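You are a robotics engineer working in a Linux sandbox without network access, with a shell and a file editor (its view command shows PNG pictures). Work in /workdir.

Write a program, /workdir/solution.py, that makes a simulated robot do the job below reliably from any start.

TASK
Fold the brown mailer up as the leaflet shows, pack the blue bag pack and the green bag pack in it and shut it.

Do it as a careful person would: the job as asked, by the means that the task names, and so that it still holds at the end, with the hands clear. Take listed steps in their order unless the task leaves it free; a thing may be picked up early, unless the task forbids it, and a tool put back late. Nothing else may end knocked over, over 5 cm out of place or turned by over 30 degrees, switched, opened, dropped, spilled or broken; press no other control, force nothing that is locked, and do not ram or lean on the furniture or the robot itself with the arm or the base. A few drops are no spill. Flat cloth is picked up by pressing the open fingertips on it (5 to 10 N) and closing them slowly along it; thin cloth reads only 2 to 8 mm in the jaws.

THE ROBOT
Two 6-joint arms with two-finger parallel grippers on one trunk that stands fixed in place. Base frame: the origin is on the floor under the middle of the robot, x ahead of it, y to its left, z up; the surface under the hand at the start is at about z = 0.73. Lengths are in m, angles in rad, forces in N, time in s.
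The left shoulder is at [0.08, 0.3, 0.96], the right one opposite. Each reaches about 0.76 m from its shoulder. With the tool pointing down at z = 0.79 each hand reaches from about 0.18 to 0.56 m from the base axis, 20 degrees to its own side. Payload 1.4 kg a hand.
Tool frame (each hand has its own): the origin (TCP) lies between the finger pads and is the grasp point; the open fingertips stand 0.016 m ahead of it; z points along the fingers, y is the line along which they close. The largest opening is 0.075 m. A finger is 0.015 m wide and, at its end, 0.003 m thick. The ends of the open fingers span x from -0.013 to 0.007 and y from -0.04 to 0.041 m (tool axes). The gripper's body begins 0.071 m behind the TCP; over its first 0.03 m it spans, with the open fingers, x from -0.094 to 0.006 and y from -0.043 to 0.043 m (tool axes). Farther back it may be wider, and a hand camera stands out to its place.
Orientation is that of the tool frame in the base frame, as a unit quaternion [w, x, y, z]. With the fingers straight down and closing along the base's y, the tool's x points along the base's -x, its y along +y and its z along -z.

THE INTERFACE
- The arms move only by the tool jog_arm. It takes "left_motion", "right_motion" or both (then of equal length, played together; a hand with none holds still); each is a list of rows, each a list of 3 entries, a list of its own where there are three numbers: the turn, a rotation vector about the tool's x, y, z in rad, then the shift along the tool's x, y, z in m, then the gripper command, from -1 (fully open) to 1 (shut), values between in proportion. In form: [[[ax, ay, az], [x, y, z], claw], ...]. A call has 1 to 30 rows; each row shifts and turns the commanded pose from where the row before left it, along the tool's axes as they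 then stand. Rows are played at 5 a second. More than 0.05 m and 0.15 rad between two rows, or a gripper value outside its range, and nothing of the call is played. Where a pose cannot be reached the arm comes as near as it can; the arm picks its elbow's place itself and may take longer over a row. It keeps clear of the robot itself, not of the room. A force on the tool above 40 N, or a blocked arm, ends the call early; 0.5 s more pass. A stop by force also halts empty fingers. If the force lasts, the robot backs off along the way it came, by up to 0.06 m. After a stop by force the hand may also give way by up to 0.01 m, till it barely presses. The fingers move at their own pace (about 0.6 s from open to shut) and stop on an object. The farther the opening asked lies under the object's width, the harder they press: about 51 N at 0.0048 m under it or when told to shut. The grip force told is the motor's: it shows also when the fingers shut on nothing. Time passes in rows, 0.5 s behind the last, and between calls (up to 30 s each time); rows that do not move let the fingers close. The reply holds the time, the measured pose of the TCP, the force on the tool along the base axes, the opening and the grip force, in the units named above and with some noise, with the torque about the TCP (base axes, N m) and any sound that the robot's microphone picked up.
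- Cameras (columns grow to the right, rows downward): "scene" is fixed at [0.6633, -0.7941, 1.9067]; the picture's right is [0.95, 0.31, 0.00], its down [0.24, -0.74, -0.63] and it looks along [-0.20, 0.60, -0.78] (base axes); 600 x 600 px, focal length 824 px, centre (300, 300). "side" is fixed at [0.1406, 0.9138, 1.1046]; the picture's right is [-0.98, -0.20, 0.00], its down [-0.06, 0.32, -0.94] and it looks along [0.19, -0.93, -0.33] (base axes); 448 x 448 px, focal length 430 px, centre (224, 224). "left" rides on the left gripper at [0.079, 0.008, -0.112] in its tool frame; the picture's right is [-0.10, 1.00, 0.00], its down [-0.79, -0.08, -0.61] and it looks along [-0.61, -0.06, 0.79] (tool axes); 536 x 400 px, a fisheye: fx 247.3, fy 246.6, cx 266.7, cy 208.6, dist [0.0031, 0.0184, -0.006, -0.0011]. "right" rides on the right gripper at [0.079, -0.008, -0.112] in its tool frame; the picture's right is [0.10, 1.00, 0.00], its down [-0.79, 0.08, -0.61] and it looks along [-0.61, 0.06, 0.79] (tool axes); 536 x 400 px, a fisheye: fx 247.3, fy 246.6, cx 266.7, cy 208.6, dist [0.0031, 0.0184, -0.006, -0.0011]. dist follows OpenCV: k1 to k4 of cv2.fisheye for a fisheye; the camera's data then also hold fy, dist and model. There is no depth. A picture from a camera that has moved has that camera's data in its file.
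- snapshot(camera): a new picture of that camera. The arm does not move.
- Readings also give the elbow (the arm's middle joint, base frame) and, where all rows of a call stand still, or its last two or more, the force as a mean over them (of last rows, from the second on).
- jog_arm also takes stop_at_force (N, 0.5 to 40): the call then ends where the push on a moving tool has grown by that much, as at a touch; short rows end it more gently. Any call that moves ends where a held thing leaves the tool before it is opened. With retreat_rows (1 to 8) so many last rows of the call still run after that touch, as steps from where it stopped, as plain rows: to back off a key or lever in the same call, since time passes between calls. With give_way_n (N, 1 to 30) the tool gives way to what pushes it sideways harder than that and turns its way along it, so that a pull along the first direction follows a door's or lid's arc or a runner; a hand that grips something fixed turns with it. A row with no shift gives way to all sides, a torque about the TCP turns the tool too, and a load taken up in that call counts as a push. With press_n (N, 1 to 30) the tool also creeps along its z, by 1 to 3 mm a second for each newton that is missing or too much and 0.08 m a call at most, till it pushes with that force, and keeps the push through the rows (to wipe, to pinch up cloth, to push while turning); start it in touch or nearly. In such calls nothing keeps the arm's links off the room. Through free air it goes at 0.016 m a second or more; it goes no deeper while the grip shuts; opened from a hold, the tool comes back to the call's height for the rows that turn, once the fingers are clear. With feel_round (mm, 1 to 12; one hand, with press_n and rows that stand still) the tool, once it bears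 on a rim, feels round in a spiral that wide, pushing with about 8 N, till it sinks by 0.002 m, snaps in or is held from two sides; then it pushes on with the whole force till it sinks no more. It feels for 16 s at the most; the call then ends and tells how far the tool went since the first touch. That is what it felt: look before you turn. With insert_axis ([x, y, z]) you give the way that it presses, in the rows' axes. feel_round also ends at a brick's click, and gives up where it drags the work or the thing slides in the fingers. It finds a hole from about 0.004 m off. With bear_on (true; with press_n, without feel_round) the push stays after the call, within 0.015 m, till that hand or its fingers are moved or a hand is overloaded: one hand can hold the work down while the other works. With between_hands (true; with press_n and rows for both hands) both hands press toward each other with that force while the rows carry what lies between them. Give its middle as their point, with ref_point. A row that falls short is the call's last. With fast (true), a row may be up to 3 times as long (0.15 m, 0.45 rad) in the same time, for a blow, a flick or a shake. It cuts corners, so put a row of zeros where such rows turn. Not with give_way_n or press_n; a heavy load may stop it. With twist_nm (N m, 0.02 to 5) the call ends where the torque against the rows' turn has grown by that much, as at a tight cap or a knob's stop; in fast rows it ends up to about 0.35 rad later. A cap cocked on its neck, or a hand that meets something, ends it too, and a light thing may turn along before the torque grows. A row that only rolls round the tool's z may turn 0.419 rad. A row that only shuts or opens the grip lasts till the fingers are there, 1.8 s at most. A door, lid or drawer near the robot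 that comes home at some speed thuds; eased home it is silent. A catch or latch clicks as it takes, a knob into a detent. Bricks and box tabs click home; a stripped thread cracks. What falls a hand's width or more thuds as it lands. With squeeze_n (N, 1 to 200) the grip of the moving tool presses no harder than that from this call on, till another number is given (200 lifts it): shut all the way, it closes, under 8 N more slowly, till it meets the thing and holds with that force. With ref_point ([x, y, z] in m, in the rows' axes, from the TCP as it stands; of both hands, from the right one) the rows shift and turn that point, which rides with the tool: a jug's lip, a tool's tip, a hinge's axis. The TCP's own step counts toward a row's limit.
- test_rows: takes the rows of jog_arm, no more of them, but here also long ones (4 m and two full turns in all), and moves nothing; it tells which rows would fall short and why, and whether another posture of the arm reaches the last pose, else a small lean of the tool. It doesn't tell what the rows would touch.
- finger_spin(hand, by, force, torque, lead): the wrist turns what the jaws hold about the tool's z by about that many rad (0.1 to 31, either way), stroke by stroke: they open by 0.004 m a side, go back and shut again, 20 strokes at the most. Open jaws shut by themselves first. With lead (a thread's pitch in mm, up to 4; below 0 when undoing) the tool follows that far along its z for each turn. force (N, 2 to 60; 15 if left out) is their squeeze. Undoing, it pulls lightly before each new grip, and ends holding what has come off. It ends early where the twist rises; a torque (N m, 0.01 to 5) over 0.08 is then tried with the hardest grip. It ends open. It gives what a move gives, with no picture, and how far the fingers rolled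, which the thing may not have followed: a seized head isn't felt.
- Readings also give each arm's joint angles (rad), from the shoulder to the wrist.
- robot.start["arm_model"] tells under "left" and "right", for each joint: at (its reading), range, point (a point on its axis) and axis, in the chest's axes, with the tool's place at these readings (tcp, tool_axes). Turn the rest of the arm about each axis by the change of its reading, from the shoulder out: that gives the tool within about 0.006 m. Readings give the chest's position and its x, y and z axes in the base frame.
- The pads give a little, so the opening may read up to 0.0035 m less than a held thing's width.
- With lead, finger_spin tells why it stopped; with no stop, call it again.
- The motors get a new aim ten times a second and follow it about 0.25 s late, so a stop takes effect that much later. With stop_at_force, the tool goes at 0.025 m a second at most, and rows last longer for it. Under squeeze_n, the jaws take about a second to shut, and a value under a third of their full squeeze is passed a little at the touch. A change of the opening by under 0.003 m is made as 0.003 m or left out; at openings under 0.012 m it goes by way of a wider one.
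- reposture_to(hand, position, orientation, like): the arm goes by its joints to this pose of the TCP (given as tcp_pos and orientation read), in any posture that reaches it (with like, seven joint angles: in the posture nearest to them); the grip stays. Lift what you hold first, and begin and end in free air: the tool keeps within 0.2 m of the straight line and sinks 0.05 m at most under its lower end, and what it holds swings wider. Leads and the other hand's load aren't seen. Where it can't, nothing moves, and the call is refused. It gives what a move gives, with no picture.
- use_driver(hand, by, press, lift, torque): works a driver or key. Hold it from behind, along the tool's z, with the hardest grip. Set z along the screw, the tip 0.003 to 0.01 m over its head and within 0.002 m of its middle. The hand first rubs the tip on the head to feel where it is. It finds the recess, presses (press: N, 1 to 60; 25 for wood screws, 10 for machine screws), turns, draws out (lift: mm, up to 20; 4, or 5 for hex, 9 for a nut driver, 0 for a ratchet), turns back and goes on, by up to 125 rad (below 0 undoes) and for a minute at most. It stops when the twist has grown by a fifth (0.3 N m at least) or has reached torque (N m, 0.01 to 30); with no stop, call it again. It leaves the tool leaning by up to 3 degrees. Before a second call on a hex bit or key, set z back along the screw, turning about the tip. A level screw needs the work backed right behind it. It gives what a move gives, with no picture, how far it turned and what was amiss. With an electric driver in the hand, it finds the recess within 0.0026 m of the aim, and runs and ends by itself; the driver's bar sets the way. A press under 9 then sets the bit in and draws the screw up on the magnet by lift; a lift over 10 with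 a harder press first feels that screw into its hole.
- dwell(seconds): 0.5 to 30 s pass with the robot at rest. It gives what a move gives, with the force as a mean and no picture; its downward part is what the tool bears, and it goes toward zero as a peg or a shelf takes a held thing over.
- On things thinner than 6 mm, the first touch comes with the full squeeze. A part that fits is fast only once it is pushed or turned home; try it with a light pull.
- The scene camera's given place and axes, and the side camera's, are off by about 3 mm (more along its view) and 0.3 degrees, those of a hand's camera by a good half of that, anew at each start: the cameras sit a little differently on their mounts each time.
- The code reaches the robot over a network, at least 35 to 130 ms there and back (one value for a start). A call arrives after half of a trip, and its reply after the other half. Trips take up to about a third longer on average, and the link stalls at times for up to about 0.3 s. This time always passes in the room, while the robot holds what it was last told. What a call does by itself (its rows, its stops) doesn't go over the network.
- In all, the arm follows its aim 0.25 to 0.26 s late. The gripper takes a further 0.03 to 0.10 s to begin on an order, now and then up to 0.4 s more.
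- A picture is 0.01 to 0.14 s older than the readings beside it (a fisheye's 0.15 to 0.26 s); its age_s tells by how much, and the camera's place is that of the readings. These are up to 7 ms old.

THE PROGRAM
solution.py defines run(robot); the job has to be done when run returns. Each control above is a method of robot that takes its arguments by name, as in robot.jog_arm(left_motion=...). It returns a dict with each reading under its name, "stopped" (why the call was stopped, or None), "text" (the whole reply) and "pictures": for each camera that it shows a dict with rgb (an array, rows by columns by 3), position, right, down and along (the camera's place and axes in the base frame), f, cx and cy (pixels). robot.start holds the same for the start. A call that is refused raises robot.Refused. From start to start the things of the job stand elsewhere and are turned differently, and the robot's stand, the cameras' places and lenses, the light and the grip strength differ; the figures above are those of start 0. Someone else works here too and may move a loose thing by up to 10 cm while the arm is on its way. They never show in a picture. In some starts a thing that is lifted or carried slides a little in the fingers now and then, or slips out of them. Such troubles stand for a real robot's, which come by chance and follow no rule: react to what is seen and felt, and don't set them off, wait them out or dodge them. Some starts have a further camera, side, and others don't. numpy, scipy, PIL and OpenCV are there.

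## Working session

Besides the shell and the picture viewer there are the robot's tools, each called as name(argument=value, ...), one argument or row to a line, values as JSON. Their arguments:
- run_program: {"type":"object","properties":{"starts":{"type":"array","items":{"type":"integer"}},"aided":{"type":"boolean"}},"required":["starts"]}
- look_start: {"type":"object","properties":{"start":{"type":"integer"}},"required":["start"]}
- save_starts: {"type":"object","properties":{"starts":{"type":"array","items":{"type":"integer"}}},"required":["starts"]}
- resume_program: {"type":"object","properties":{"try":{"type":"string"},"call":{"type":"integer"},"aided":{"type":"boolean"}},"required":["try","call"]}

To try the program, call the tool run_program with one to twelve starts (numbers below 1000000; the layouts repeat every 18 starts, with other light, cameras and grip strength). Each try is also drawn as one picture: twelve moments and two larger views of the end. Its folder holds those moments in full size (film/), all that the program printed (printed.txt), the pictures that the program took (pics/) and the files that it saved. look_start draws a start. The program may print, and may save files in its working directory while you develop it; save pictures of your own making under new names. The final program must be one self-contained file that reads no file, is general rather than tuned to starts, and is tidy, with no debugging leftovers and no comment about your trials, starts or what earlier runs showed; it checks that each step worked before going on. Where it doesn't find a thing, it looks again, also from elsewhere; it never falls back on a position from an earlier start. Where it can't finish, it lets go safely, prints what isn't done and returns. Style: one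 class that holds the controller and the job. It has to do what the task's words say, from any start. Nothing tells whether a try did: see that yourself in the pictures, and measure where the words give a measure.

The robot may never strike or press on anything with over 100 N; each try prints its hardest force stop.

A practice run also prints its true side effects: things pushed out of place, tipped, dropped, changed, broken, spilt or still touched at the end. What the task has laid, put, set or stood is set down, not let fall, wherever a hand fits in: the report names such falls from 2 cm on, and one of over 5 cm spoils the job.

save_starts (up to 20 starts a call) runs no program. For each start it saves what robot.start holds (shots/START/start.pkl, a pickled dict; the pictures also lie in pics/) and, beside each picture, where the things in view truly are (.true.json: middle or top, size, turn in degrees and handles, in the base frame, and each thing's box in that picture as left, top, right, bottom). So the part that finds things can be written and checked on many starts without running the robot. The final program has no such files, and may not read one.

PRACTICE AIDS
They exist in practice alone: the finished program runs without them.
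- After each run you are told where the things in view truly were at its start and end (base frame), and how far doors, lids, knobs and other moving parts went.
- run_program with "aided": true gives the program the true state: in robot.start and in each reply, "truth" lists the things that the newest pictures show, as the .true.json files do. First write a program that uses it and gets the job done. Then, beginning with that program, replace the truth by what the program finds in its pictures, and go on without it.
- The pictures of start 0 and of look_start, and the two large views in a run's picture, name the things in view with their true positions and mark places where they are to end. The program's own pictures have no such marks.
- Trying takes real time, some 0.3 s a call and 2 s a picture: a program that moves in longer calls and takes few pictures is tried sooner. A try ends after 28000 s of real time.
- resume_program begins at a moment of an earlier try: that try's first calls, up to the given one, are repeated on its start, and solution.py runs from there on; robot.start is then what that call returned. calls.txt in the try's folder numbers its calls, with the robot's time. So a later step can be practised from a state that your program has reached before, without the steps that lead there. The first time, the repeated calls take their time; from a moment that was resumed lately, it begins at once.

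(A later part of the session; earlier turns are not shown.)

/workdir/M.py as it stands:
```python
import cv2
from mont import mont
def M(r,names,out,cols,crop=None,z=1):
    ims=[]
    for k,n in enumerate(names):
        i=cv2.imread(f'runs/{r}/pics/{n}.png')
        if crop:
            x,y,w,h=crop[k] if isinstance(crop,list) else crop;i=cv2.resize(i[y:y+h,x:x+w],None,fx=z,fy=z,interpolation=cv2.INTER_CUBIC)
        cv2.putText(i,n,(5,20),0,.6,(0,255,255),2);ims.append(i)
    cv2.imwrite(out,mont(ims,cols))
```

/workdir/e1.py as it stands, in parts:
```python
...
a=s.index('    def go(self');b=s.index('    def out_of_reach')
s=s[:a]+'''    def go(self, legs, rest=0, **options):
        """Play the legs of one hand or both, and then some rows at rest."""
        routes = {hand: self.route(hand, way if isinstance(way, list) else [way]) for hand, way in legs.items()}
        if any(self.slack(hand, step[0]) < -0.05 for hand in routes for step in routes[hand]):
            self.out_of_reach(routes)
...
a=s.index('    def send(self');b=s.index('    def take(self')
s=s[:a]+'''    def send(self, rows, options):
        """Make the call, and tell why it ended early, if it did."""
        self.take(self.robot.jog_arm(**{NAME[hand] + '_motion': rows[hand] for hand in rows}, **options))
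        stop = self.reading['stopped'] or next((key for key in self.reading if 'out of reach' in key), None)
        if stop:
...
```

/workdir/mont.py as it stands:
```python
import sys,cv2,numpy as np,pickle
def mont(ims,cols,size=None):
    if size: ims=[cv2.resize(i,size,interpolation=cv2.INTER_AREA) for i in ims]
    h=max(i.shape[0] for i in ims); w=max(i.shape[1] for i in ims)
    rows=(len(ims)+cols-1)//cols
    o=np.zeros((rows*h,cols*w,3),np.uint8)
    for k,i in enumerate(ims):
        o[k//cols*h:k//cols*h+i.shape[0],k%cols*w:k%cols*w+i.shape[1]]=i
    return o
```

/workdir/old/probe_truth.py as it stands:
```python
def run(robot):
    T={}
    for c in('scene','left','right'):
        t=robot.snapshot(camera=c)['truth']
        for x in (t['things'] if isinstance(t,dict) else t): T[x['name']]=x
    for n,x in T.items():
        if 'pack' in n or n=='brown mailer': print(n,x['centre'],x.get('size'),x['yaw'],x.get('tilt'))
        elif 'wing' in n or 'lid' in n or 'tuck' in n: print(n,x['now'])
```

```bash
cd /workdir && cat src/7_lid.py src/9_tail.py
```

```text
    # ------------------------------------------------------------- packing and lid

    def inside(self, x, y, z, width=None, **more):
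        """A leg of the packing hand, with its jaws across the mailer."""
        return self.leg((x, y, z), (-90, 0, -20), width, **more)

    def face_packer(self, name):
        """Stand the mailer for the hand on a pack's side, so far out that the way round the lid stays over the table."""
        hand, out = LEFT if self.packs[name][1] > 0 else RIGHT, np.clip(self.limit - 700, 0, 95)
        self.turn_box(hand, 40 + out / 6, 50 + out / 20, 440 + out)
        self.mirror = hand
        return hand

    def reach_in(self, hand):
        self.go({hand: [dict(self.inside(-40, 200, 130, 61), swing=True), self.inside(-8, 82, 125)]})

    def reach_out(self, hand):
        self.go({hand: self.inside(-40, 200, 130)})
        self.look()

    def locate_pack(self, name, hand, top):
        """X and Y of a pack that lies flat in the mailer, or None."""
        self.go({hand: self.inside(-10, 0, 90, 61)}, rest=4, squeeze_n=200)
        place, score = self.search_pack(name, self.picture(NAME[hand]), self.place + [0, 0, 90], top)
        offset = (self.frame()[0].T @ [*(place - self.place)[:2], 0])[:2]
        self.report('inside', name, place, score, offset)
        return offset if score > 0.55 and (np.abs(offset) < (35, 45)).all() else None

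    def clear_rim(self, hand):
        """Feel for a pack that leans on the side wall, and lay it flat on the table."""
        self.go({hand: [self.inside(-8, 82, 112, 70), self.inside(-8, 82, 72, pace=7)]}, rest=1)
        self.go({hand: self.inside(-8, 82, 72, 0, rows=7)}, squeeze_n=10)
        self.trace('pinched', hand)
        self.go({hand: self.inside(-8, 82, 142, pace=12)})
        if self.read_width(hand) > 45:
            self.go({hand: [self.inside(-8, 82, 165), self.inside(-8, 220, 165), self.inside(60, 230, 100),
                            self.inside(200, 260, 8, pace=8)]}, rest=2)
            self.trace('cleared', hand)
            self.go({hand: [self.inside(200, 260, 8, 75, rows=4), self.inside(200, 260, 130)]}, squeeze_n=200)
            self.reach_in(hand)

    def slide_pack(self, hand, x, y, top):
        """Slide a pack toward the mailer's middle with the shut fingertips on it; on bare card it lags behind them."""
        start, lead = np.array([np.clip(x, -22, 2), y, top]), 1.5 if top < 30 else 0.9
        end = np.clip(start - lead * np.array([x + 2, y, 0]), (-30, -30, top), (4, 30, top))
        push = 2 * (end - start) / (np.linalg.norm(end - start) + 1) - [0, 0, 4]
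        self.go({hand: [self.inside(*start + [0, 0, 45], 0, rows=5), self.inside(*start, pace=7),
                        self.inside(*start, push=(0, 0, -4), rows=3), self.inside(*end, push=push, pace=5)]}, rest=2)
        self.trace('shoved', hand)
        self.go({hand: [self.inside(*end, rows=2), self.inside(-10, 0, 90)]})

    def centre_pack(self, name, hand, top):
        """Check that a pack lies flat in the mailer's middle, and slide it there if it does not."""
        for _ in range(6):
            offset = self.locate_pack(name, hand, top)
            if offset is None:
                break
            if (np.abs(offset) < (12, 9)).all():
                return self.reach_out(hand)
            self.slide_pack(hand, *offset, top)
            self.reach_out(hand)
            self.reach_in(hand)
        raise Trouble(f'the {name} pack is not seen in the middle of the mailer')

    def check_pack(self, name, hand):
        if self.read_width(hand) < 45:
            raise Trouble(f'the {name} pack has slipped from the jaws')

    def stow_pack(self, name, level):
        """Lay a pack lengthwise in the middle of the mailer, on `level` packs that are in it already."""
        top, hand = 20 + 17 * level, self.face_packer(name)
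        if self.attempt:
            self.reach_in(hand)
            self.clear_rim(hand)
            if self.locate_pack(name, hand, top) is not None:
                return self.centre_pack(name, hand, top)
            self.reach_out(hand)
            self.turn_box(hand, -70, 0)
            self.move_pack_aside(name, hand)
            self.park(LEFT, RIGHT)
            hand = self.face_packer(name)
        point, turn, middle = self.grip_pack(name, hand, self.packs[name])
        self.go({hand: [self.spot(point + [0, 0, 20], turn), self.inside(150, 230, 40),
                        self.inside(-8, 210, 80), self.inside(-8, middle, 80)]})
        self.trace('above', hand)
        self.check_pack(name, hand)
        self.go({hand: [self.inside(-4, middle, top + 5, pace=10), self.inside(-4, middle, top - 11, pace=8)]}, rest=2)
        self.check_pack(name, hand)
        self.go({hand: [self.inside(-4, middle, top - 11, 61, rows=4), self.inside(-4, middle, 50, pace=8)]}, squeeze_n=200)
        self.centre_pack(name, hand, top)

    def panel_point(self, name, point, **folds):
        R, t = panel_poses({**self.angle, **folds})[name]
        return R @ point + t

    def fold_wing(self, hand):
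        """Sweep a wing forward with one finger, then squeeze it toward the lid with the other behind.

        The lid gives way to the push, so the finger's arc is centred ahead of it at first."""
        def finger(y, ahead, width, force=(0, 0), turn=None, **more):
            point = self.panel_point('lid', (165, y, ahead))
            return self.leg(point, (turn or heel, 0, 43), width, fingertip(1, width), push=(*force, 0), **more)

        def comfort(turn):
            corners = (190, -25, 65), (125, -25, 65), (115, 37, 65), (45, 5, 0), (170, 40, 65)
            return min(0.1, *(self.slack(hand, self.posture(hand, finger(*corner, turn=turn))) for corner in corners))

        def sweep(angle, force=0, clear=3, **more):
            c, s, radius = np.cos(angle * DEG), np.sin(angle * DEG), np.interp(angle, (60, 90), (43, 40))
            ahead = radius * s - clear * c + np.interp(angle, (0, 25, 55, 90), (0, 10, 8, 0))
            width = np.clip(ahead + np.interp(angle, (100, 135), (25, 6)), 14, 70) if angle > 90 else 65
            return finger(82 + radius * c + clear * s, ahead, width, (-force * c, -force * s), **more)

        self.hold_box(-hand, 418)
        heel = max((88, 90, 86, 92, 84, 95, 81, 98), key=comfort)
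        self.go({hand: [dict(finger(190, -25, 65), swing=True), finger(125, -25, 65)]})
        self.go({hand: [sweep(0, pace=12), sweep(15, 1.5, pace=12)]})
        push = self.insist(hand, lambda force: sweep(32, force, rows=3), 3)
        self.go({hand: [sweep(angle, np.interp(angle, (60, 120, 150), (push, 2.5, 0)), pace=12)
                        for angle in range(45, 166, 15)] + [finger(45, 5, 0, rows=4)]}, rest=2)
        self.snap(NAME[hand])
        self.trace('flat', hand)
        if not 4 < self.read_width(hand) < 12:
            raise Trouble('the wing and the lid are not in the jaws')
        self.wait(20)
        self.go({hand: [sweep(angle, rows=3) for angle in (160, 150, 135, 120, 105, 90)] +
                       [finger(125, 40, 65, pace=10), finger(170, 40, 65)]})

    def face_lid(self):
        """Stand the mailer with its front toward the right hand, as long as the lid leaves the front wall free."""
        if self.angle['lid'] < 15:
            self.turn_box(LEFT, -50, 100)
        self.mirror = LEFT

    def back_stop(self, gap, force=0, height=42, **more):
        """The left hand's shut fingertips behind the back wall."""
        return self.leg((58 + gap, 0, height), (-90, -66, -10), 0, push=(-force, 0, 0), **more)

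    def stop_approach(self):
        return [dict(self.back_stop(60, height=120), swing=True), self.back_stop(20), self.back_stop(0, pace=6)]

    def stop_retreat(self):
        return [self.back_stop(20, rows=3), self.back_stop(60, height=120)]

    def crease_tuck(self):
        """Grip the tuck flap from above and bend it forward, while the other hand backs the mailer."""
        def jaws(fold, radius=32, width=0, force=0, lid=0, **more):
            point = self.panel_point('tuck', (217.4 + radius, 10 + radius * np.tan(28 * DEG), 0), lid=lid, tuck=fold)
            turn = (-90, fold + lid + self.angle['back'] - 90, -28)
            return self.leg(point, turn, width, push=(force, 0, -force), at=(54, 15, 60), **more)

        def bend(*steps):
            self.go({RIGHT: [jaws(fold, force=force, lid=lid, rows=2) for fold, force, lid in steps],
                     LEFT: [self.back_stop(0, max(force - 1, 0), rows=2) for _, force, _ in steps]})
            return self.gap(RIGHT, jaws(steps[-1][0], lid=steps[-1][2]))

        self.face_lid()
        lid, tuck = self.angle['lid'], self.angle['tuck']
        self.go({RIGHT: [dict(jaws(tuck, 100, 50, lid=lid), swing=True), jaws(tuck, 65, 50, lid=lid),
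                         jaws(tuck, 32, 36, lid=lid, pace=8), jaws(tuck, lid=lid, rows=5)], LEFT: self.stop_approach()})
        self.check_grip(RIGHT, 'tuck flap')
        steps = np.c_[np.linspace(tuck, 94, 13), np.interp(range(13), (0, 4, 12), (0, 3.5 + lid / 15, 4.5 + lid / 15)),
                      np.interp(range(13), (0, 6, 12), (lid, -3, -9))][1:]
        for part in np.split(steps, 4):
            gap = bend(*part)
            self.snap('scene')
            self.trace(f'tuck bent {self.frame()[0].T @ gap}', RIGHT, LEFT)
            if gap[2] > 14:
                raise Trouble('the tuck flap has slid in the jaws')
        self.wait(12)
        bend((80, 2, -5), (65, 1, 0), (52, 0, 0))
        self.go({RIGHT: [jaws(52, width=30, rows=4), jaws(52, 85, 30)], LEFT: self.stop_retreat()})

    def on_tuck(self, lid, tuck, reach, force=(0, 0), height=0, width=50, **more):
        """The right hand's front finger on the tuck flap, `reach` from its crease, pushing backward and down."""
        point = self.panel_point('tuck', (217.4 + reach, 0, -2.5), lid=lid, tuck=tuck) + [0, 0, height]
        return self.leg(point, (-90, min(lid / 2.6, 20), -35), width, fingertip(-1, 50), (force[0], 0, -force[1]), **more)

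    def crease_lid(self):
        """Bend the lid forward by leaning on its tuck flap."""
        self.face_lid()
        lid, tuck = self.angle['lid'], self.angle['tuck']
        self.go({RIGHT: [dict(self.on_tuck(lid, tuck, 27, height=35), swing=True), self.on_tuck(lid, tuck, 27, pace=8)]})
        self.go({RIGHT: [self.on_tuck(angle, tuck + min((angle - lid) / 2, 12), 24, (0, 2), pace=10)
                         for angle in np.linspace(lid, 50, 7)[1:]]})
        self.insist(RIGHT, lambda force: self.on_tuck(56, tuck + 12, 24, (0, force), rows=3), 2)
        self.wait(12)
        self.snap('right')
        self.trace('lid bent', RIGHT)
        self.go({RIGHT: [self.on_tuck(48, tuck + 5, 24, rows=4), self.on_tuck(36, tuck, 24, width=70, rows=4),
                         self.on_tuck(30, tuck, 24, height=60, width=70)]})

    def tuck_lid(self):
        """Push the tuck flap in over the front wall, against the other hand; the rear finger presses the lid down."""
        def rear(x, z, roll, force=(0, 0), width=50, **more):
            return self.leg((x, 0, z), (-90, roll, -35), width, fingertip(1, 50), (force[0], 0, -force[1]), **more)

        self.face_lid()
        level, most = ((44, 6.5), (41, 7.3), (46, 6), (39, 8), (43, 7))[self.attempt]
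        lid, tuck = self.angle['lid'], min(self.angle['tuck'], 80)
        self.go({RIGHT: [dict(self.on_tuck(lid, tuck, 35, height=35), swing=True), self.on_tuck(lid, tuck, 35, pace=8)],
                 LEFT: self.stop_approach()})
        self.trace('placed', RIGHT, LEFT)
        shares = np.arange(1, 7) / 6
        push = [self.on_tuck(np.interp(share, (0, 0.6), (lid, level)), tuck + share * (114 - tuck), 35,
                             (most * share, 1.5), rows=2) for share in shares]
        self.go({RIGHT: push, LEFT: [self.back_stop(0, max(most * share - 2, 0), rows=2) for share in shares]}, rest=1)
        self.snap('right')
        for leg in [push[-1]] + [self.on_tuck(angle, 114, 35, (most, 2.5), rows=4) for angle in (54, 62, 69)]:
            self.go({RIGHT: leg})
            self.trace(f'down {self.shortfall(RIGHT, leg):.1f}', RIGHT, LEFT)
            if not -22 < self.shortfall(RIGHT, leg) < 7:
                raise Trouble('the tuck flap does not pass inside the front wall')
        self.go({RIGHT: [rear(0, 79, 16, (0, 4), rows=4), rear(-15, 83, 10, (-2, 4), rows=4),
                         rear(-28, 82, 5, (-2, 5), rows=4), rear(-28, 64, 5, (0, 7), rows=5)],
                 LEFT: self.back_stop(0, rows=4)})
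        self.wait(10)
        self.snap('right')
        self.trace('held', RIGHT, LEFT)
        self.go({RIGHT: [rear(-28, 66, 5, rows=4), rear(-35, 150, 10, width=70)], LEFT: self.stop_retreat()})

    def press_lid(self):
        """Press the lid home and keep it there till its crease has set."""
        def press(lid, force, height=0, **more):
            point = self.panel_point('lid', (195, 0, -2.5), lid=lid) + [0, 0, height]
            return self.leg(point, (-90, 10, -30), 0, push=(0, 0, -force), **more)

        lid = self.angle['lid']
        self.go({RIGHT: [dict(press(lid, 0, 50), swing=True), press(lid, 0, pace=8), press(max(lid, 80), 4, pace=6),
                         press(92, 8 + 2 * self.attempt, pace=6)]})
        self.wait(20)
        self.trace('pressed', RIGHT)
        self.go({RIGHT: [press(90, 0, rows=4), press(90, 0, 60)]})

    # --------------------------------------------------------------------- the job

    def persist(self, step, *arguments):
        """Do a step; where it goes wrong, let go, look again and repeat it."""
        for self.attempt in range(ATTEMPTS):
            try:
                return step(*arguments)
            except Trouble as trouble:
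                print(f'Setback: {trouble}.')
                self.withdraw()
                if self.attempt == ATTEMPTS - 1:
                    raise
                if self.depth:
                    self.look()

    def fold(self, expected, margin, step, *arguments, whole=False):
        """Repeat a step till its panels are seen within `margin` degrees of the expected folds.

        Where the eye cannot tell enough, `whole` also asks that the step has passed all its own checks."""
        self.clicks = 0
        for self.attempt in range(ATTEMPTS):
            passed = not whole
            try:
                step(*arguments)
                self.angle.update(expected)
                passed = True
            except Trouble as trouble:
                print(f'Setback: {trouble}.')
                self.withdraw()
            self.look(expected)
            if passed and all(self.angle[name] > angle - margin for name, angle in expected.items()):
                self.mark(step.__name__ + ''.join(map(str, arguments)))
                return
        raise Trouble('a panel does not stay folded')

    def lay_out(self):
        self.persist(self.survey)
        self.persist(self.move_pack_aside, 'blue', LEFT)
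        self.persist(self.move_pack_aside, 'green', RIGHT)
        self.persist(self.align_blank)
        self.persist(self.calibrate_arms, SURVEY_TURNS)
        self.mark('ready')

    def raise_walls(self):
        self.fold({'front': 48}, 23, self.start_front_wall)
        self.fold({'back': 40}, 15, self.start_back_wall)
        self.loose = ('back',)
        self.persist(self.stand_front_wall)
        self.fold({'back': 82}, 14, self.stand_back_wall)

    def fold_ears(self):
        for hand in (LEFT, RIGHT):
            self.fold({('front ear', hand): 88}, 38, self.fold_ear, hand, -1)
            self.fold({('back ear', hand): 88}, 38, self.fold_ear, hand, 1)

    def roll_sides(self):
        for hand in (RIGHT, LEFT):
            self.fold({('outer', hand): 90}, 18, self.roll_side, hand, whole=True)
            self.angle.update(side_folds(hand, SEATED))
        self.angle.update(front=90, back=89)
        self.loose = ('lid',)

    def pack(self):
        self.persist(self.stow_pack, 'blue', 0)
        self.mark('blue')
        self.persist(self.stow_pack, 'green', 1)
        self.mark('green')

    def fold_flaps(self):
        for hand in (LEFT, RIGHT):
            self.fold({('wing', hand): 103}, 15, self.fold_wing, hand)
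        self.fold({'tuck': 54}, 19, self.crease_tuck, whole=True)
        self.angle['tuck'] = np.clip(self.angle['tuck'], 52, 56)

    def shut(self):
        self.fold({'lid': 38, 'tuck': 54}, 16, self.crease_lid)
        self.fold({'lid': 88, 'tuck': 92}, 14, self.tuck_lid)
        self.fold({'lid': 91, 'tuck': 89, ('wing', LEFT): 98, ('wing', RIGHT): 98}, 6, self.press_lid)

    def work(self):
        stages = [('lay the work out', self.lay_out), ('raise the front and back walls', self.raise_walls),
                  ('fold the ears in', self.fold_ears), ('roll the side walls over', self.roll_sides),
                  ('put the packs in', self.pack), ('fold the wings and the tuck flap', self.fold_flaps),
                  ('shut the lid', self.shut)]
        for index, (_, stage) in enumerate(stages):
            try:
                stage()
            except Trouble as trouble:
                self.withdraw()
                print(f'Stopped, because {trouble}. Not done: ' + '; '.join(text for text, _ in stages[index:]) + '.')
                return
        print('The mailer is folded, packed and shut.')


def run(robot):
    MailerJob(robot).work()
```

```bash
cd /workdir && ls runs | tail -30; ls runs/111_start95; sed -n 395,420p runs/111_start95/calls.txt | cut -c1-400; cat runs/111_start95/printed.txt; ls runs/111_start95/pics | tail -20
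```

```text
105_start52
106_start52
107_start52
108_start76
108_start77
108_start78
108_start79
108_start80
108_start81
108_start82
108_start83
108_start84
108_start85
108_start86
108_start87
109_start77
110_start77
111_start88
111_start89
111_start90
111_start91
111_start92
111_start93
111_start94
111_start95
111_start96
111_start97
111_start98
111_start99
112_start95
calls.txt
film
film.png
pics
printed.txt
solution.py
395 1121.9 s jog_arm
396 1122.0 s snapshot
397 1122.1 s snapshot
398 1122.2 s snapshot
399 1129.4 s jog_arm
400 1132.5 s jog_arm
401 1133.5 s jog_arm
402 1134.9 s jog_arm
403 1136.2 s jog_arm
404 1137.6 s jog_arm
405 1141.6 s jog_arm
406 1152.2 s dwell
407 1154.5 s jog_arm
408 1158.1 s jog_arm
409 1158.2 s snapshot
410 1158.3 s snapshot
411 1158.3 s snapshot
412 1165.0 s jog_arm
413 1185.5 s dwell
414 1187.5 s jog_arm
415 1190.5 s jog_arm
416 1190.5 s snapshot
417 1190.6 s snapshot
418 1190.7 s snapshot
The mailer is folded, packed and shut.
422_right.json
422_right.png
429_scene.json
429_scene.png
430_left.json
430_left.png
431_right.json
431_right.png
442_scene.json
442_scene.png
443_left.json
443_left.png
444_right.json
444_right.png
449_scene.json
449_scene.png
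450_left.json
450_left.png
451_right.json
451_right.png
```

```bash
cd /workdir && cat runs/111_start93/printed.txt; sed -n 195,300p runs/111_start93/calls.txt | cut -c1-200; ls runs/111_start93/pics | tr '\n' ' '
```

```text
Setback: the rolled side is not in the jaws.
Setback: the rolled side is not in the jaws.
Setback: the rolled side is not in the jaws.
Setback: the rolled side is not in the jaws.
Setback: the rolled side is not in the jaws.
Stopped, because a panel does not stay folded. Not done: roll the side walls over; put the packs in; fold the wings and the tuck flap; shut the lid.
195 570.1 s snapshot
196 570.2 s snapshot
197 574.3 s jog_arm
198 575.4 s jog_arm
199 579.0 s jog_arm
200 580.4 s jog_arm
201 581.8 s jog_arm
202 583.2 s jog_arm
203 583.2 s snapshot
204 583.4 s snapshot
205 590.0 s jog_arm
206 593.2 s jog_arm
207 618.8 s dwell
208 621.2 s jog_arm
209 624.7 s jog_arm
210 624.8 s snapshot
211 624.9 s snapshot
212 631.9 s jog_arm
213 636.7 s jog_arm
214 662.2 s dwell
215 665.0 s jog_arm
216 668.6 s jog_arm
217 668.6 s snapshot
218 668.8 s snapshot
219 676.1 s jog_arm
220 677.1 s jog_arm
221 679.7 s jog_arm
222 682.6 s jog_arm
223 682.7 s snapshot
224 682.8 s snapshot
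225 687.9 s jog_arm
226 689.6 s jog_arm
227 691.0 s jog_arm
228 695.8 s jog_arm
229 697.8 s jog_arm
230 699.4 s jog_arm
231 703.4 s jog_arm
232 706.3 s jog_arm
233 707.7 s jog_arm
234 710.1 s jog_arm
235 713.3 s jog_arm
236 713.4 s snapshot
237 713.5 s snapshot
238 717.1 s jog_arm
239 718.5 s jog_arm
240 722.9 s jog_arm
241 723.0 s snapshot
242 723.1 s snapshot
243 723.2 s snapshot
244 727.1 s jog_arm
245 728.4 s jog_arm
246 732.6 s jog_arm
247 734.0 s jog_arm
248 735.4 s jog_arm
249 736.7 s jog_arm
250 736.8 s snapshot
251 736.9 s snapshot
252 740.6 s jog_arm
253 742.4 s jog_arm
254 743.8 s jog_arm
255 748.6 s jog_arm
256 750.6 s jog_arm
257 752.2 s jog_arm
258 756.2 s jog_arm
259 757.5 s jog_arm
260 758.9 s jog_arm
261 760.5 s jog_arm
262 761.7 s jog_arm
263 763.7 s jog_arm
264 765.1 s jog_arm
265 767.7 s jog_arm
266 769.3 s jog_arm
267 771.2 s jog_arm
268 772.6 s jog_arm
269 773.9 s jog_arm
270 775.9 s jog_arm
271 777.0 s jog_arm
272 779.0 s jog_arm
273 780.4 s jog_arm
274 782.4 s jog_arm
275 783.9 s jog_arm
276 784.0 s snapshot
277 784.1 s snapshot
278 784.1 s snapshot
279 788.4 s jog_arm
280 789.6 s jog_arm
281 793.8 s jog_arm
282 795.1 s jog_arm
283 796.7 s jog_arm
284 798.1 s jog_arm
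285 798.2 s snapshot
286 798.3 s snapshot
287 801.8 s jog_arm
288 803.6 s jog_arm
289 805.0 s jog_arm
290 809.8 s jog_arm
291 811.8 s jog_arm
292 813.3 s jog_arm
293 817.3 s jog_arm
294 818.7 s jog_arm
295 820.1 s jog_arm
296 821.5 s jog_arm
297 822.6 s jog_arm
298 824.6 s jog_arm
299 826.0 s jog_arm
300 828.8 s jog_arm
000_left.json 000_left.png 000_right.json 000_right.png 000_scene.json 000_scene.png 000_side.json 000_side.png 002_scene.json 002_scene.png 004_scene.json 004_scene.png 008_left.json 008_left.png 010_left.json 010_left.png 013_left.json 013_left.png 015_left.json 015_left.png 018_right.json 018_right.png 020_right.json 020_right.png 023_right.json 023_right.png 025_right.json 025_right.png 026_scene.json 026_scene.png 028_scene.json 028_scene.png 032_left.json 032_left.png 034_left.json 034_left.png 037_left.json 037_left.png 043_left.json 043_left.png 046_right.json 046_right.png 048_right.json 048_right.png 051_right.json 051_right.png 057_right.json 057_right.png 060_scene.json 060_scene.png 062_scene.json 062_scene.png 069_scene.json 069_scene.png 071_scene.json 071_scene.png 078_scene.json 078_scene.png 080_scene.json 080_scene.png 086_scene.json 086_scene.png 088_scene.json 088_scene.png 091_left.json 091_left.png 094_left.json 094_left.png 096_left.json 096_left.png 099_left.json 099_left.png 101_left.json 101_left.png 103_left.json 103_left.png 106_left.json 106_left.png 108_left.json 108_left.png 111_right.json 111_right.png 113_right.json 113_right.png 116_right.json 116_right.png 118_right.json 118_right.png 120_right.json 120_right.png 123_right.json 123_right.png 125_right.json 125_right.png 127_right.json 127_right.png 128_scene.json 128_scene.png 130_scene.json 130_scene.png 133_scene.json 133_scene.png 135_scene.json 135_scene.png 157_scene.json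 157_scene.png 158_left.json 158_left.png 159_right.json 159_right.png 173_scene.json 173_scene.png 174_right.json 174_right.png 181_scene.json 181_scene.png 182_right.json 182_right.png 196_scene.json 196_scene.png 197_left.json 197_left.png 198_right.json 198_right.png 205_scene.json 205_scene.png 206_left.json 206_left.png 213_scene.json 213_scene.png 214_left.json 214_left.png 221_scene.json 221_scene.png 222_left.json 222_left.png 226_scene.json 226_scene.png 227_left.json 227_left.png 228_right.json 228_right.png 235_scene.json 235_scene.png 236_right.json 236_right.png 243_scene.json 243_scene.png 244_right.json 244_right.png 251_scene.json 251_scene.png 252_right.json 252_right.png 257_scene.json 257_scene.png 258_right.json 258_right.png 270_scene.json 270_scene.png 271_right.json 271_right.png 275_scene.json 275_scene.png 276_left.json 276_left.png 277_right.json 277_right.png 284_scene.json 284_scene.png 285_left.json 285_left.png 311_scene.json 311_scene.png 312_left.json 312_left.png 313_right.json 313_right.png 320_scene.json 320_scene.png 321_left.json 321_left.png 347_scene.json 347_scene.png 348_left.json 348_left.png 349_right.json 349_right.png 356_scene.json 356_scene.png 357_left.json 357_left.png 383_scene.json 383_scene.png 384_left.json 384_left.png 385_right.json 385_right.png 392_scene.json 392_scene.png 393_left.json 393_left.png 418_scene.json 418_scene.png 419_left.json 419_left.png 420_right.json 420_right.png 427_scene.json 427_scene.png 428_left.json 428_left.png 453_scene.json 453_scene.png 454_left.json 454_left.png 455_right.json 455_right.png 
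```

```bash
cd /workdir && python -c "
from M import M
M('111_start95',['429_scene','430_left','431_right','442_scene','443_left','444_right','449_scene','450_left','451_right'],'v/a.png',3)
" && python -c "
import cv2
i=cv2.imread('/workdir/v/a.png');print(i.shape)"; cp old/probe_truth.py solution.py
```

```text
(1800, 1800, 3)
```

View /workdir/v/a.png

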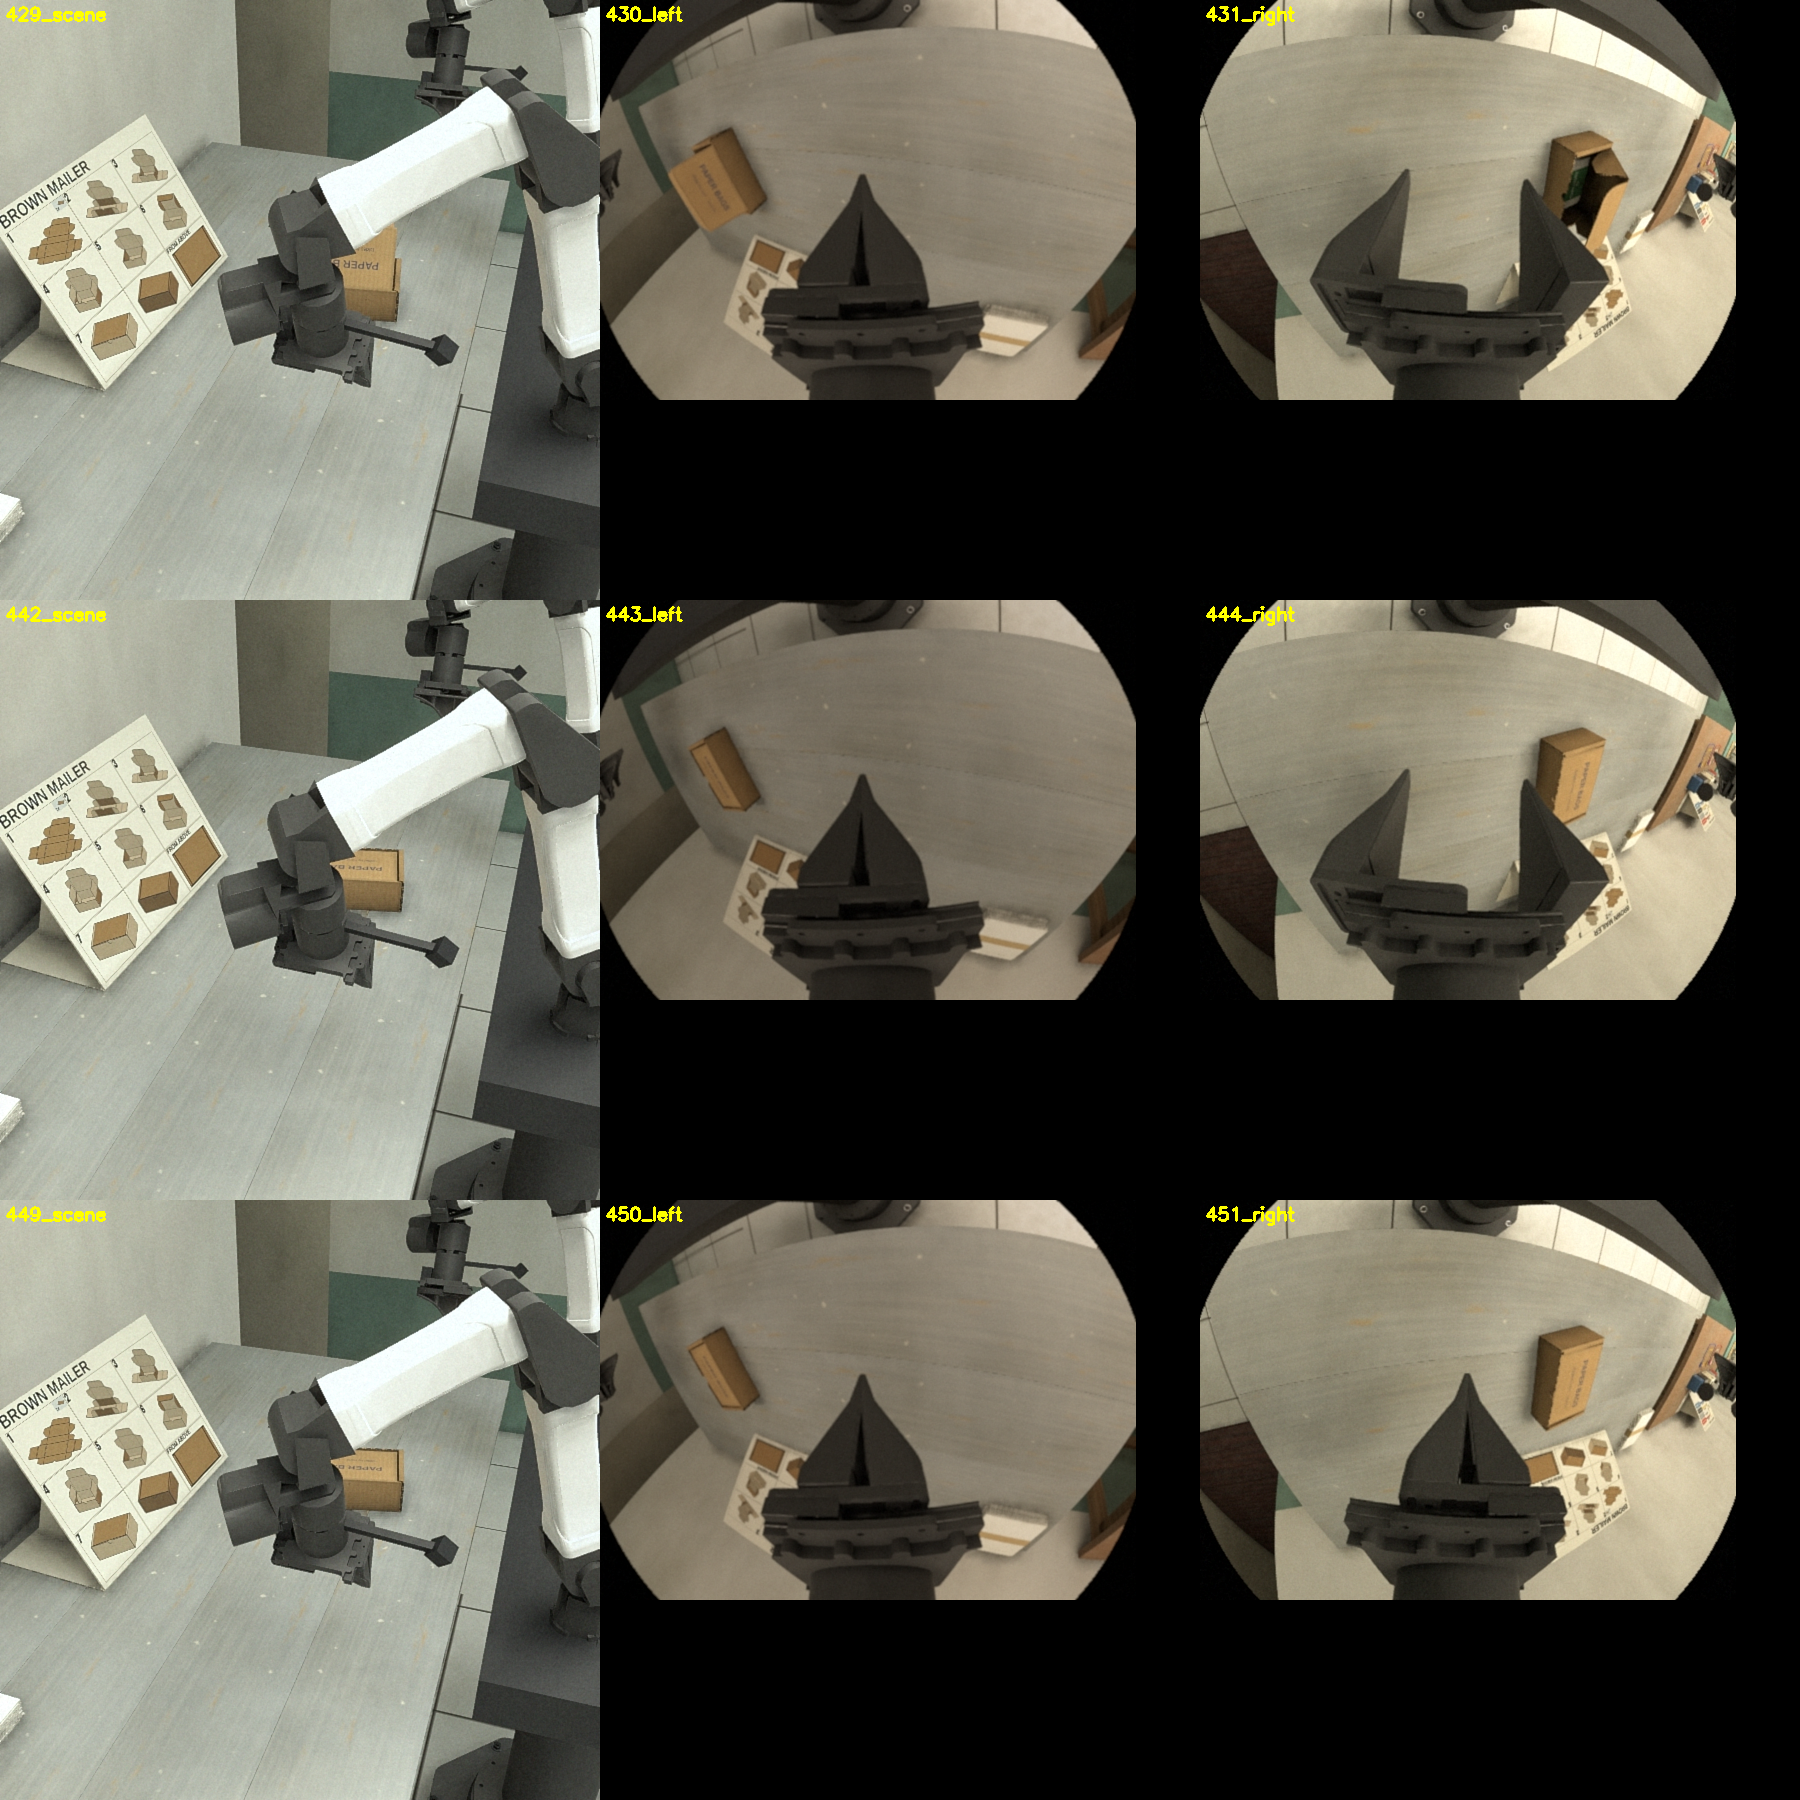

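resume_program(
  try="111_start95",
  call=403,
  aided=true,
)

```text
start 95: the program ran to its end; ended at 1136 s after 3 calls; force stops 0; side effects: order box back is still touched; order box flap is still touched; picture: runs/113_start95/film.png
truly, at the start (base frame, m): brown mailer middle [0.353, 0.128, 0.731], turned 142.0 degrees; blue bag pack middle [0.431, 0.421, 0.738], turned 2.0 degrees; brown mailer inside top [0.35, 0.125, 0.733], turned 142.0 degrees; green bag pack middle [0.402, -0.294, 0.738], turned 122.0 degrees; brown mailer right front ear middle [0.315, 0.263, 0.731], turned to -0.0 degrees (shut 90.0, open 0.0); brown mailer right outer wall middle [0.256, 0.204, 0.731], turned to -0.0 degrees (shut 90.0, open 0.0); brown mailer front wall middle [0.404, 0.193, 0.731], turned to 0.0 degrees (shut 90.0, open 0.0); brown mailer right wall top middle [0.23, 0.225, 0.731], turned to -0.0 degrees (shut 90.0, open 0.0); brown mailer right inner wall middle [0.205, 0.245, 0.731], turned to -0.0 degrees (shut 90.0, open 0.0); brown mailer right back ear middle [0.213, 0.134, 0.731], turned to 0.0 degrees (shut 90.0, open 0.0); brown mailer left front ear middle [0.493, 0.122, 0.731], turned to -0.0 degrees (shut 90.0, open 0.0); brown mailer back wall middle [0.301, 0.063, 0.731], turned to -0.0 degrees (shut 90.0, open 0.0); brown mailer left outer wall middle [0.449, 0.052, 0.731], turned to -0.0 degrees (shut 90.0, open 0.0); brown mailer right lid wing middle [0.169, 0.062, 0.731], turned to -0.0 degrees (shut 90.0, open 0.0); brown mailer left wall top middle [0.475, 0.032, 0.731], turned to 0.0 degrees (shut 90.0, open 0.0); brown mailer left back ear middle [0.391, -0.007, 0.731], turned to 0.0 degrees (shut 90.0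, open 0.0)
truly, at the end (base frame, m): brown mailer middle [0.447, -0.055, 0.731], turned 10.0 degrees; green bag pack middle [0.448, -0.058, 0.758], turned 11.0 degrees; brown mailer back wall middle [0.437, -0.002, 0.761], turned to 90.7 degrees (shut 90.0, open 0.0); brown mailer tuck flap middle [0.454, -0.096, 0.803], turned to 115.7 degrees (shut 90.0, open 0.0); brown mailer lid middle [0.446, -0.05, 0.81], turned to 67.8 degrees (shut 90.0, open 0.0); brown mailer front wall middle [0.457, -0.108, 0.761], turned to 90.0 degrees (shut 90.0, open 0.0); brown mailer left lid wing middle [0.372, -0.072, 0.79], turned to 103.3 degrees (shut 90.0, open 0.0); brown mailer left wall top middle [0.358, -0.071, 0.791], turned to 81.2 degrees (shut 90.0, open 0.0); brown mailer right lid wing middle [0.523, -0.044, 0.79], turned to 103.3 degrees (shut 90.0, open 0.0); brown mailer left back ear middle [0.353, -0.042, 0.759], turned to 89.5 degrees (shut 90.0, open 0.0); brown mailer left inner wall middle [0.362, -0.07, 0.763], turned to 98.1 degrees (shut 90.0, open 0.0); brown mailer left front ear middle [0.364, -0.101, 0.76], turned to 89.5 degrees (shut 90.0, open 0.0); brown mailer left outer wall middle [0.355, -0.072, 0.761], turned to 89.6 degrees (shut 90.0, open 0.0); brown mailer right wall top middle [0.536, -0.038, 0.791], turned to 81.0 degrees (shut 90.0, open 0.0); brown mailer right inner wall middle [0.532, -0.039, 0.763], turned to 98.2 degrees (shut 90.0, open 0.0); brown mailer right outer wall middle [0.539, -0.038, 0.761], turned to 89.6 degrees (shut 90.0, open 0.0)
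truly, parts that move: brown mailer right front ear turns from 90 (shut) to 0 (open) degrees: -0 at the start, -0 to -0 on the way, -0 at the end; brown mailer right outer wall turns from 90 (shut) to 0 (open) degrees: -0 at the start, -0 to 89.6 on the way, 89.6 at the end; brown mailer front wall turns from 90 (shut) to 0 (open) degrees: 0 at the start, 0 to 90 on the way, 90 at the end; brown mailer right wall top turns from 90 (shut) to 0 (open) degrees: -0 at the start, -0 to 81 on the way, 81 at the end; brown mailer right inner wall turns from 90 (shut) to 0 (open) degrees: -0 at the start, -0 to 98.2 on the way, 98.2 at the end; brown mailer right back ear turns from 90 (shut) to 0 (open) degrees: 0 at the start, 0 to 0 on the way, 0 at the end; brown mailer left front ear turns from 90 (shut) to 0 (open) degrees: -0 at the start, -0 to 89.5 on the way, 89.5 at the end; brown mailer back wall turns from 90 (shut) to 0 (open) degrees: -0 at the start, -0 to 91.2 on the way, 90.7 at the end
green bag pack [0.448, -0.058, 0.758] [0.115, 0.055, 0.017] 11.0 0
brown mailer tuck flap 115.7
brown mailer lid 67.8
brown mailer left lid wing 103.3
brown mailer right lid wing 103.3
brown mailer [0.447, -0.055, 0.731] [0.186, 0.108, 0.003] 10.0 0
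```

```bash
cd /workdir; cat runs/112_start95/printed.txt; ls runs/112_start95/pics runs/113_start95/pics; cat runs/113_start95/pics/*right.json | head -50
```

```text
brown mailer [0.445, -0.054, 0.731] [0.186, 0.108, 0.003] 10.0 0
blue bag pack [0.443, -0.055, 0.741] [0.115, 0.055, 0.017] 8.0 0
green bag pack [0.446, -0.057, 0.758] [0.115, 0.055, 0.017] 10.0 0
brown mailer tuck flap 58.7
brown mailer left lid wing 103.3
brown mailer lid 35.0
brown mailer right lid wing 103.3
runs/112_start95/pics:
451_right.json
451_right.png
452_scene.json
452_scene.png
453_left.json
453_left.png
454_right.json
454_right.png

runs/113_start95/pics:
459_scene.json
459_scene.png
460_left.json
460_left.png
461_right.json
461_right.png
{"position": [0.3177, -0.1187, 0.8702], "right": [-0.1742, 0.9345, 0.3103], "down": [0.3818, -0.2264, 0.8961], "along": [0.9077, 0.2746, -0.3174], "f": 247.3, "cx": 266.7, "cy": 208.6, "fy": 246.6, "dist": [0.0031, 0.0184, -0.006, -0.0011], "model": "fisheye", "age_s": 0.219}
```

resume_program(
  try="111_start95",
  call=404,
  aided=true,
)

```text
start 95: the program ran to its end; ended at 1138 s after 3 calls; force stops 0; side effects: order box back is still touched; order box flap is still touched; picture: runs/114_start95/film.png
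truly, at the start (base frame, m): brown mailer middle [0.353, 0.128, 0.731], turned 142.0 degrees; blue bag pack middle [0.431, 0.421, 0.738], turned 2.0 degrees; brown mailer inside top [0.35, 0.125, 0.733], turned 142.0 degrees; green bag pack middle [0.402, -0.294, 0.738], turned 122.0 degrees; brown mailer right front ear middle [0.315, 0.263, 0.731], turned to -0.0 degrees (shut 90.0, open 0.0); brown mailer right outer wall middle [0.256, 0.204, 0.731], turned to -0.0 degrees (shut 90.0, open 0.0); brown mailer front wall middle [0.404, 0.193, 0.731], turned to 0.0 degrees (shut 90.0, open 0.0); brown mailer right wall top middle [0.23, 0.225, 0.731], turned to -0.0 degrees (shut 90.0, open 0.0); brown mailer right inner wall middle [0.205, 0.245, 0.731], turned to -0.0 degrees (shut 90.0, open 0.0); brown mailer right back ear middle [0.213, 0.134, 0.731], turned to 0.0 degrees (shut 90.0, open 0.0); brown mailer left front ear middle [0.493, 0.122, 0.731], turned to -0.0 degrees (shut 90.0, open 0.0); brown mailer back wall middle [0.301, 0.063, 0.731], turned to -0.0 degrees (shut 90.0, open 0.0); brown mailer left outer wall middle [0.449, 0.052, 0.731], turned to -0.0 degrees (shut 90.0, open 0.0); brown mailer right lid wing middle [0.169, 0.062, 0.731], turned to -0.0 degrees (shut 90.0, open 0.0); brown mailer left wall top middle [0.475, 0.032, 0.731], turned to 0.0 degrees (shut 90.0, open 0.0); brown mailer left back ear middle [0.391, -0.007, 0.731], turned to 0.0 degrees (shut 90.0, open 0.0)
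truly, at the end (base frame, m): brown mailer middle [0.447, -0.055, 0.731], turned 10.0 degrees; brown mailer back wall middle [0.437, -0.002, 0.761], turned to 90.7 degrees (shut 90.0, open 0.0); brown mailer tuck flap middle [0.455, -0.097, 0.791], turned to 115.7 degrees (shut 90.0, open 0.0); brown mailer lid middle [0.446, -0.052, 0.803], turned to 75.0 degrees (shut 90.0, open 0.0); brown mailer front wall middle [0.457, -0.108, 0.761], turned to 90.0 degrees (shut 90.0, open 0.0); brown mailer left lid wing middle [0.372, -0.072, 0.783], turned to 103.3 degrees (shut 90.0, open 0.0); brown mailer left wall top middle [0.358, -0.071, 0.791], turned to 81.2 degrees (shut 90.0, open 0.0); brown mailer left inner wall middle [0.362, -0.07, 0.763], turned to 98.1 degrees (shut 90.0, open 0.0); brown mailer right lid wing middle [0.523, -0.044, 0.783], turned to 103.3 degrees (shut 90.0, open 0.0); brown mailer left back ear middle [0.353, -0.042, 0.759], turned to 89.5 degrees (shut 90.0, open 0.0); brown mailer left outer wall middle [0.355, -0.072, 0.761], turned to 89.6 degrees (shut 90.0, open 0.0); brown mailer right wall top middle [0.536, -0.038, 0.791], turned to 81.0 degrees (shut 90.0, open 0.0); brown mailer right outer wall middle [0.539, -0.038, 0.761], turned to 89.6 degrees (shut 90.0, open 0.0); leaflet middle [0.802, 0.079, 0.863], turned -94.0 degrees
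truly, parts that move: brown mailer right front ear turns from 90 (shut) to 0 (open) degrees: -0 at the start, -0 to -0 on the way, -0 at the end; brown mailer right outer wall turns from 90 (shut) to 0 (open) degrees: -0 at the start, -0 to 89.6 on the way, 89.6 at the end; brown mailer front wall turns from 90 (shut) to 0 (open) degrees: 0 at the start, 0 to 90 on the way, 90 at the end; brown mailer right wall top turns from 90 (shut) to 0 (open) degrees: -0 at the start, -0 to 81 on the way, 81 at the end; brown mailer right inner wall turns from 90 (shut) to 0 (open) degrees: -0 at the start, -0 to 98.2 on the way, 98.2 at the end; brown mailer right back ear turns from 90 (shut) to 0 (open) degrees: 0 at the start, 0 to 0 on the way, 0 at the end; brown mailer left front ear turns from 90 (shut) to 0 (open) degrees: -0 at the start, -0 to 89.5 on the way, 89.5 at the end; brown mailer back wall turns from 90 (shut) to 0 (open) degrees: -0 at the start, -0 to 90.7 on the way, 90.7 at the end
brown mailer [0.447, -0.055, 0.731] [0.186, 0.108, 0.003] 10.0 0
blue bag pack [0.446, -0.056, 0.741] [0.115, 0.055, 0.017] 9.0 0
green bag pack [0.448, -0.058, 0.758] [0.115, 0.055, 0.017] 11.0 0
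brown mailer tuck flap 115.7
brown mailer lid 75.0
brown mailer left lid wing 103.3
brown mailer right lid wing 103.3
```

resume_program(
  try="111_start95",
  call=405,
  aided=true,
)

```text
start 95: the program ran to its end; ended at 1142 s after 3 calls; force stops 0; side effects: order box lid is still touched; picture: runs/115_start95/film.png
truly, at the start (base frame, m): brown mailer middle [0.353, 0.128, 0.731], turned 142.0 degrees; blue bag pack middle [0.431, 0.421, 0.738], turned 2.0 degrees; brown mailer inside top [0.35, 0.125, 0.733], turned 142.0 degrees; green bag pack middle [0.402, -0.294, 0.738], turned 122.0 degrees; brown mailer right front ear middle [0.315, 0.263, 0.731], turned to -0.0 degrees (shut 90.0, open 0.0); brown mailer right outer wall middle [0.256, 0.204, 0.731], turned to -0.0 degrees (shut 90.0, open 0.0); brown mailer front wall middle [0.404, 0.193, 0.731], turned to 0.0 degrees (shut 90.0, open 0.0); brown mailer right wall top middle [0.23, 0.225, 0.731], turned to -0.0 degrees (shut 90.0, open 0.0); brown mailer right inner wall middle [0.205, 0.245, 0.731], turned to -0.0 degrees (shut 90.0, open 0.0); brown mailer right back ear middle [0.213, 0.134, 0.731], turned to 0.0 degrees (shut 90.0, open 0.0); brown mailer left front ear middle [0.493, 0.122, 0.731], turned to -0.0 degrees (shut 90.0, open 0.0); brown mailer back wall middle [0.301, 0.063, 0.731], turned to -0.0 degrees (shut 90.0, open 0.0); brown mailer left outer wall middle [0.449, 0.052, 0.731], turned to -0.0 degrees (shut 90.0, open 0.0); brown mailer right lid wing middle [0.169, 0.062, 0.731], turned to -0.0 degrees (shut 90.0, open 0.0); brown mailer left wall top middle [0.475, 0.032, 0.731], turned to 0.0 degrees (shut 90.0, open 0.0); brown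 mailer left back ear middle [0.391, -0.007, 0.731], turned to 0.0 degrees (shut 90.0, open 0.0)
truly, at the end (base frame, m): brown mailer middle [0.444, -0.082, 0.731], turned 12.0 degrees; brown mailer lid middle [0.444, -0.082, 0.797], turned to 81.2 degrees (shut 90.0, open 0.0); brown mailer tuck flap middle [0.455, -0.132, 0.778], turned to 97.5 degrees (shut 90.0, open 0.0); brown mailer back wall middle [0.433, -0.03, 0.761], turned to 91.3 degrees (shut 90.0, open 0.0); brown mailer front wall middle [0.455, -0.135, 0.761], turned to 90.0 degrees (shut 90.0, open 0.0); brown mailer left lid wing middle [0.366, -0.102, 0.776], turned to 95.5 degrees (shut 90.0, open 0.0); brown mailer left wall top middle [0.356, -0.102, 0.791], turned to 81.2 degrees (shut 90.0, open 0.0); brown mailer left inner wall middle [0.36, -0.101, 0.763], turned to 98.1 degrees (shut 90.0, open 0.0); brown mailer right lid wing middle [0.518, -0.069, 0.777], turned to 108.0 degrees (shut 90.0, open 0.0); brown mailer left outer wall middle [0.353, -0.102, 0.761], turned to 89.6 degrees (shut 90.0, open 0.0); brown mailer right wall top middle [0.532, -0.063, 0.791], turned to 81.0 degrees (shut 90.0, open 0.0); brown mailer left back ear middle [0.35, -0.073, 0.759], turned to 89.5 degrees (shut 90.0, open 0.0); brown mailer right outer wall middle [0.535, -0.062, 0.761], turned to 89.6 degrees (shut 90.0, open 0.0); leaflet middle [0.802, 0.079, 0.863], turned -94.0 degrees
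truly, parts that move: brown mailer right front ear turns from 90 (shut) to 0 (open) degrees: -0 at the start, -0 to -0 on the way, -0 at the end; brown mailer right outer wall turns from 90 (shut) to 0 (open) degrees: -0 at the start, -0 to 89.6 on the way, 89.6 at the end; brown mailer front wall turns from 90 (shut) to 0 (open) degrees: 0 at the start, 0 to 90 on the way, 90 at the end; brown mailer right wall top turns from 90 (shut) to 0 (open) degrees: -0 at the start, -0 to 81 on the way, 81 at the end; brown mailer right inner wall turns from 90 (shut) to 0 (open) degrees: -0 at the start, -0 to 98.2 on the way, 98.2 at the end; brown mailer right back ear turns from 90 (shut) to 0 (open) degrees: 0 at the start, 0 to 0 on the way, 0 at the end; brown mailer left front ear turns from 90 (shut) to 0 (open) degrees: -0 at the start, -0 to 89.5 on the way, 89.5 at the end; brown mailer back wall turns from 90 (shut) to 0 (open) degrees: -0 at the start, -0 to 91.3 on the way, 91.3 at the end
brown mailer [0.444, -0.082, 0.731] [0.186, 0.108, 0.003] 12.0 0
blue bag pack [0.47, -0.087, 0.741] [0.115, 0.055, 0.017] 18.0 0
green bag pack [0.425, -0.076, 0.758] [0.115, 0.055, 0.017] 20.0 0
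brown mailer lid 81.2
brown mailer tuck flap 97.5
brown mailer left lid wing 95.5
brown mailer right lid wing 108.0
```

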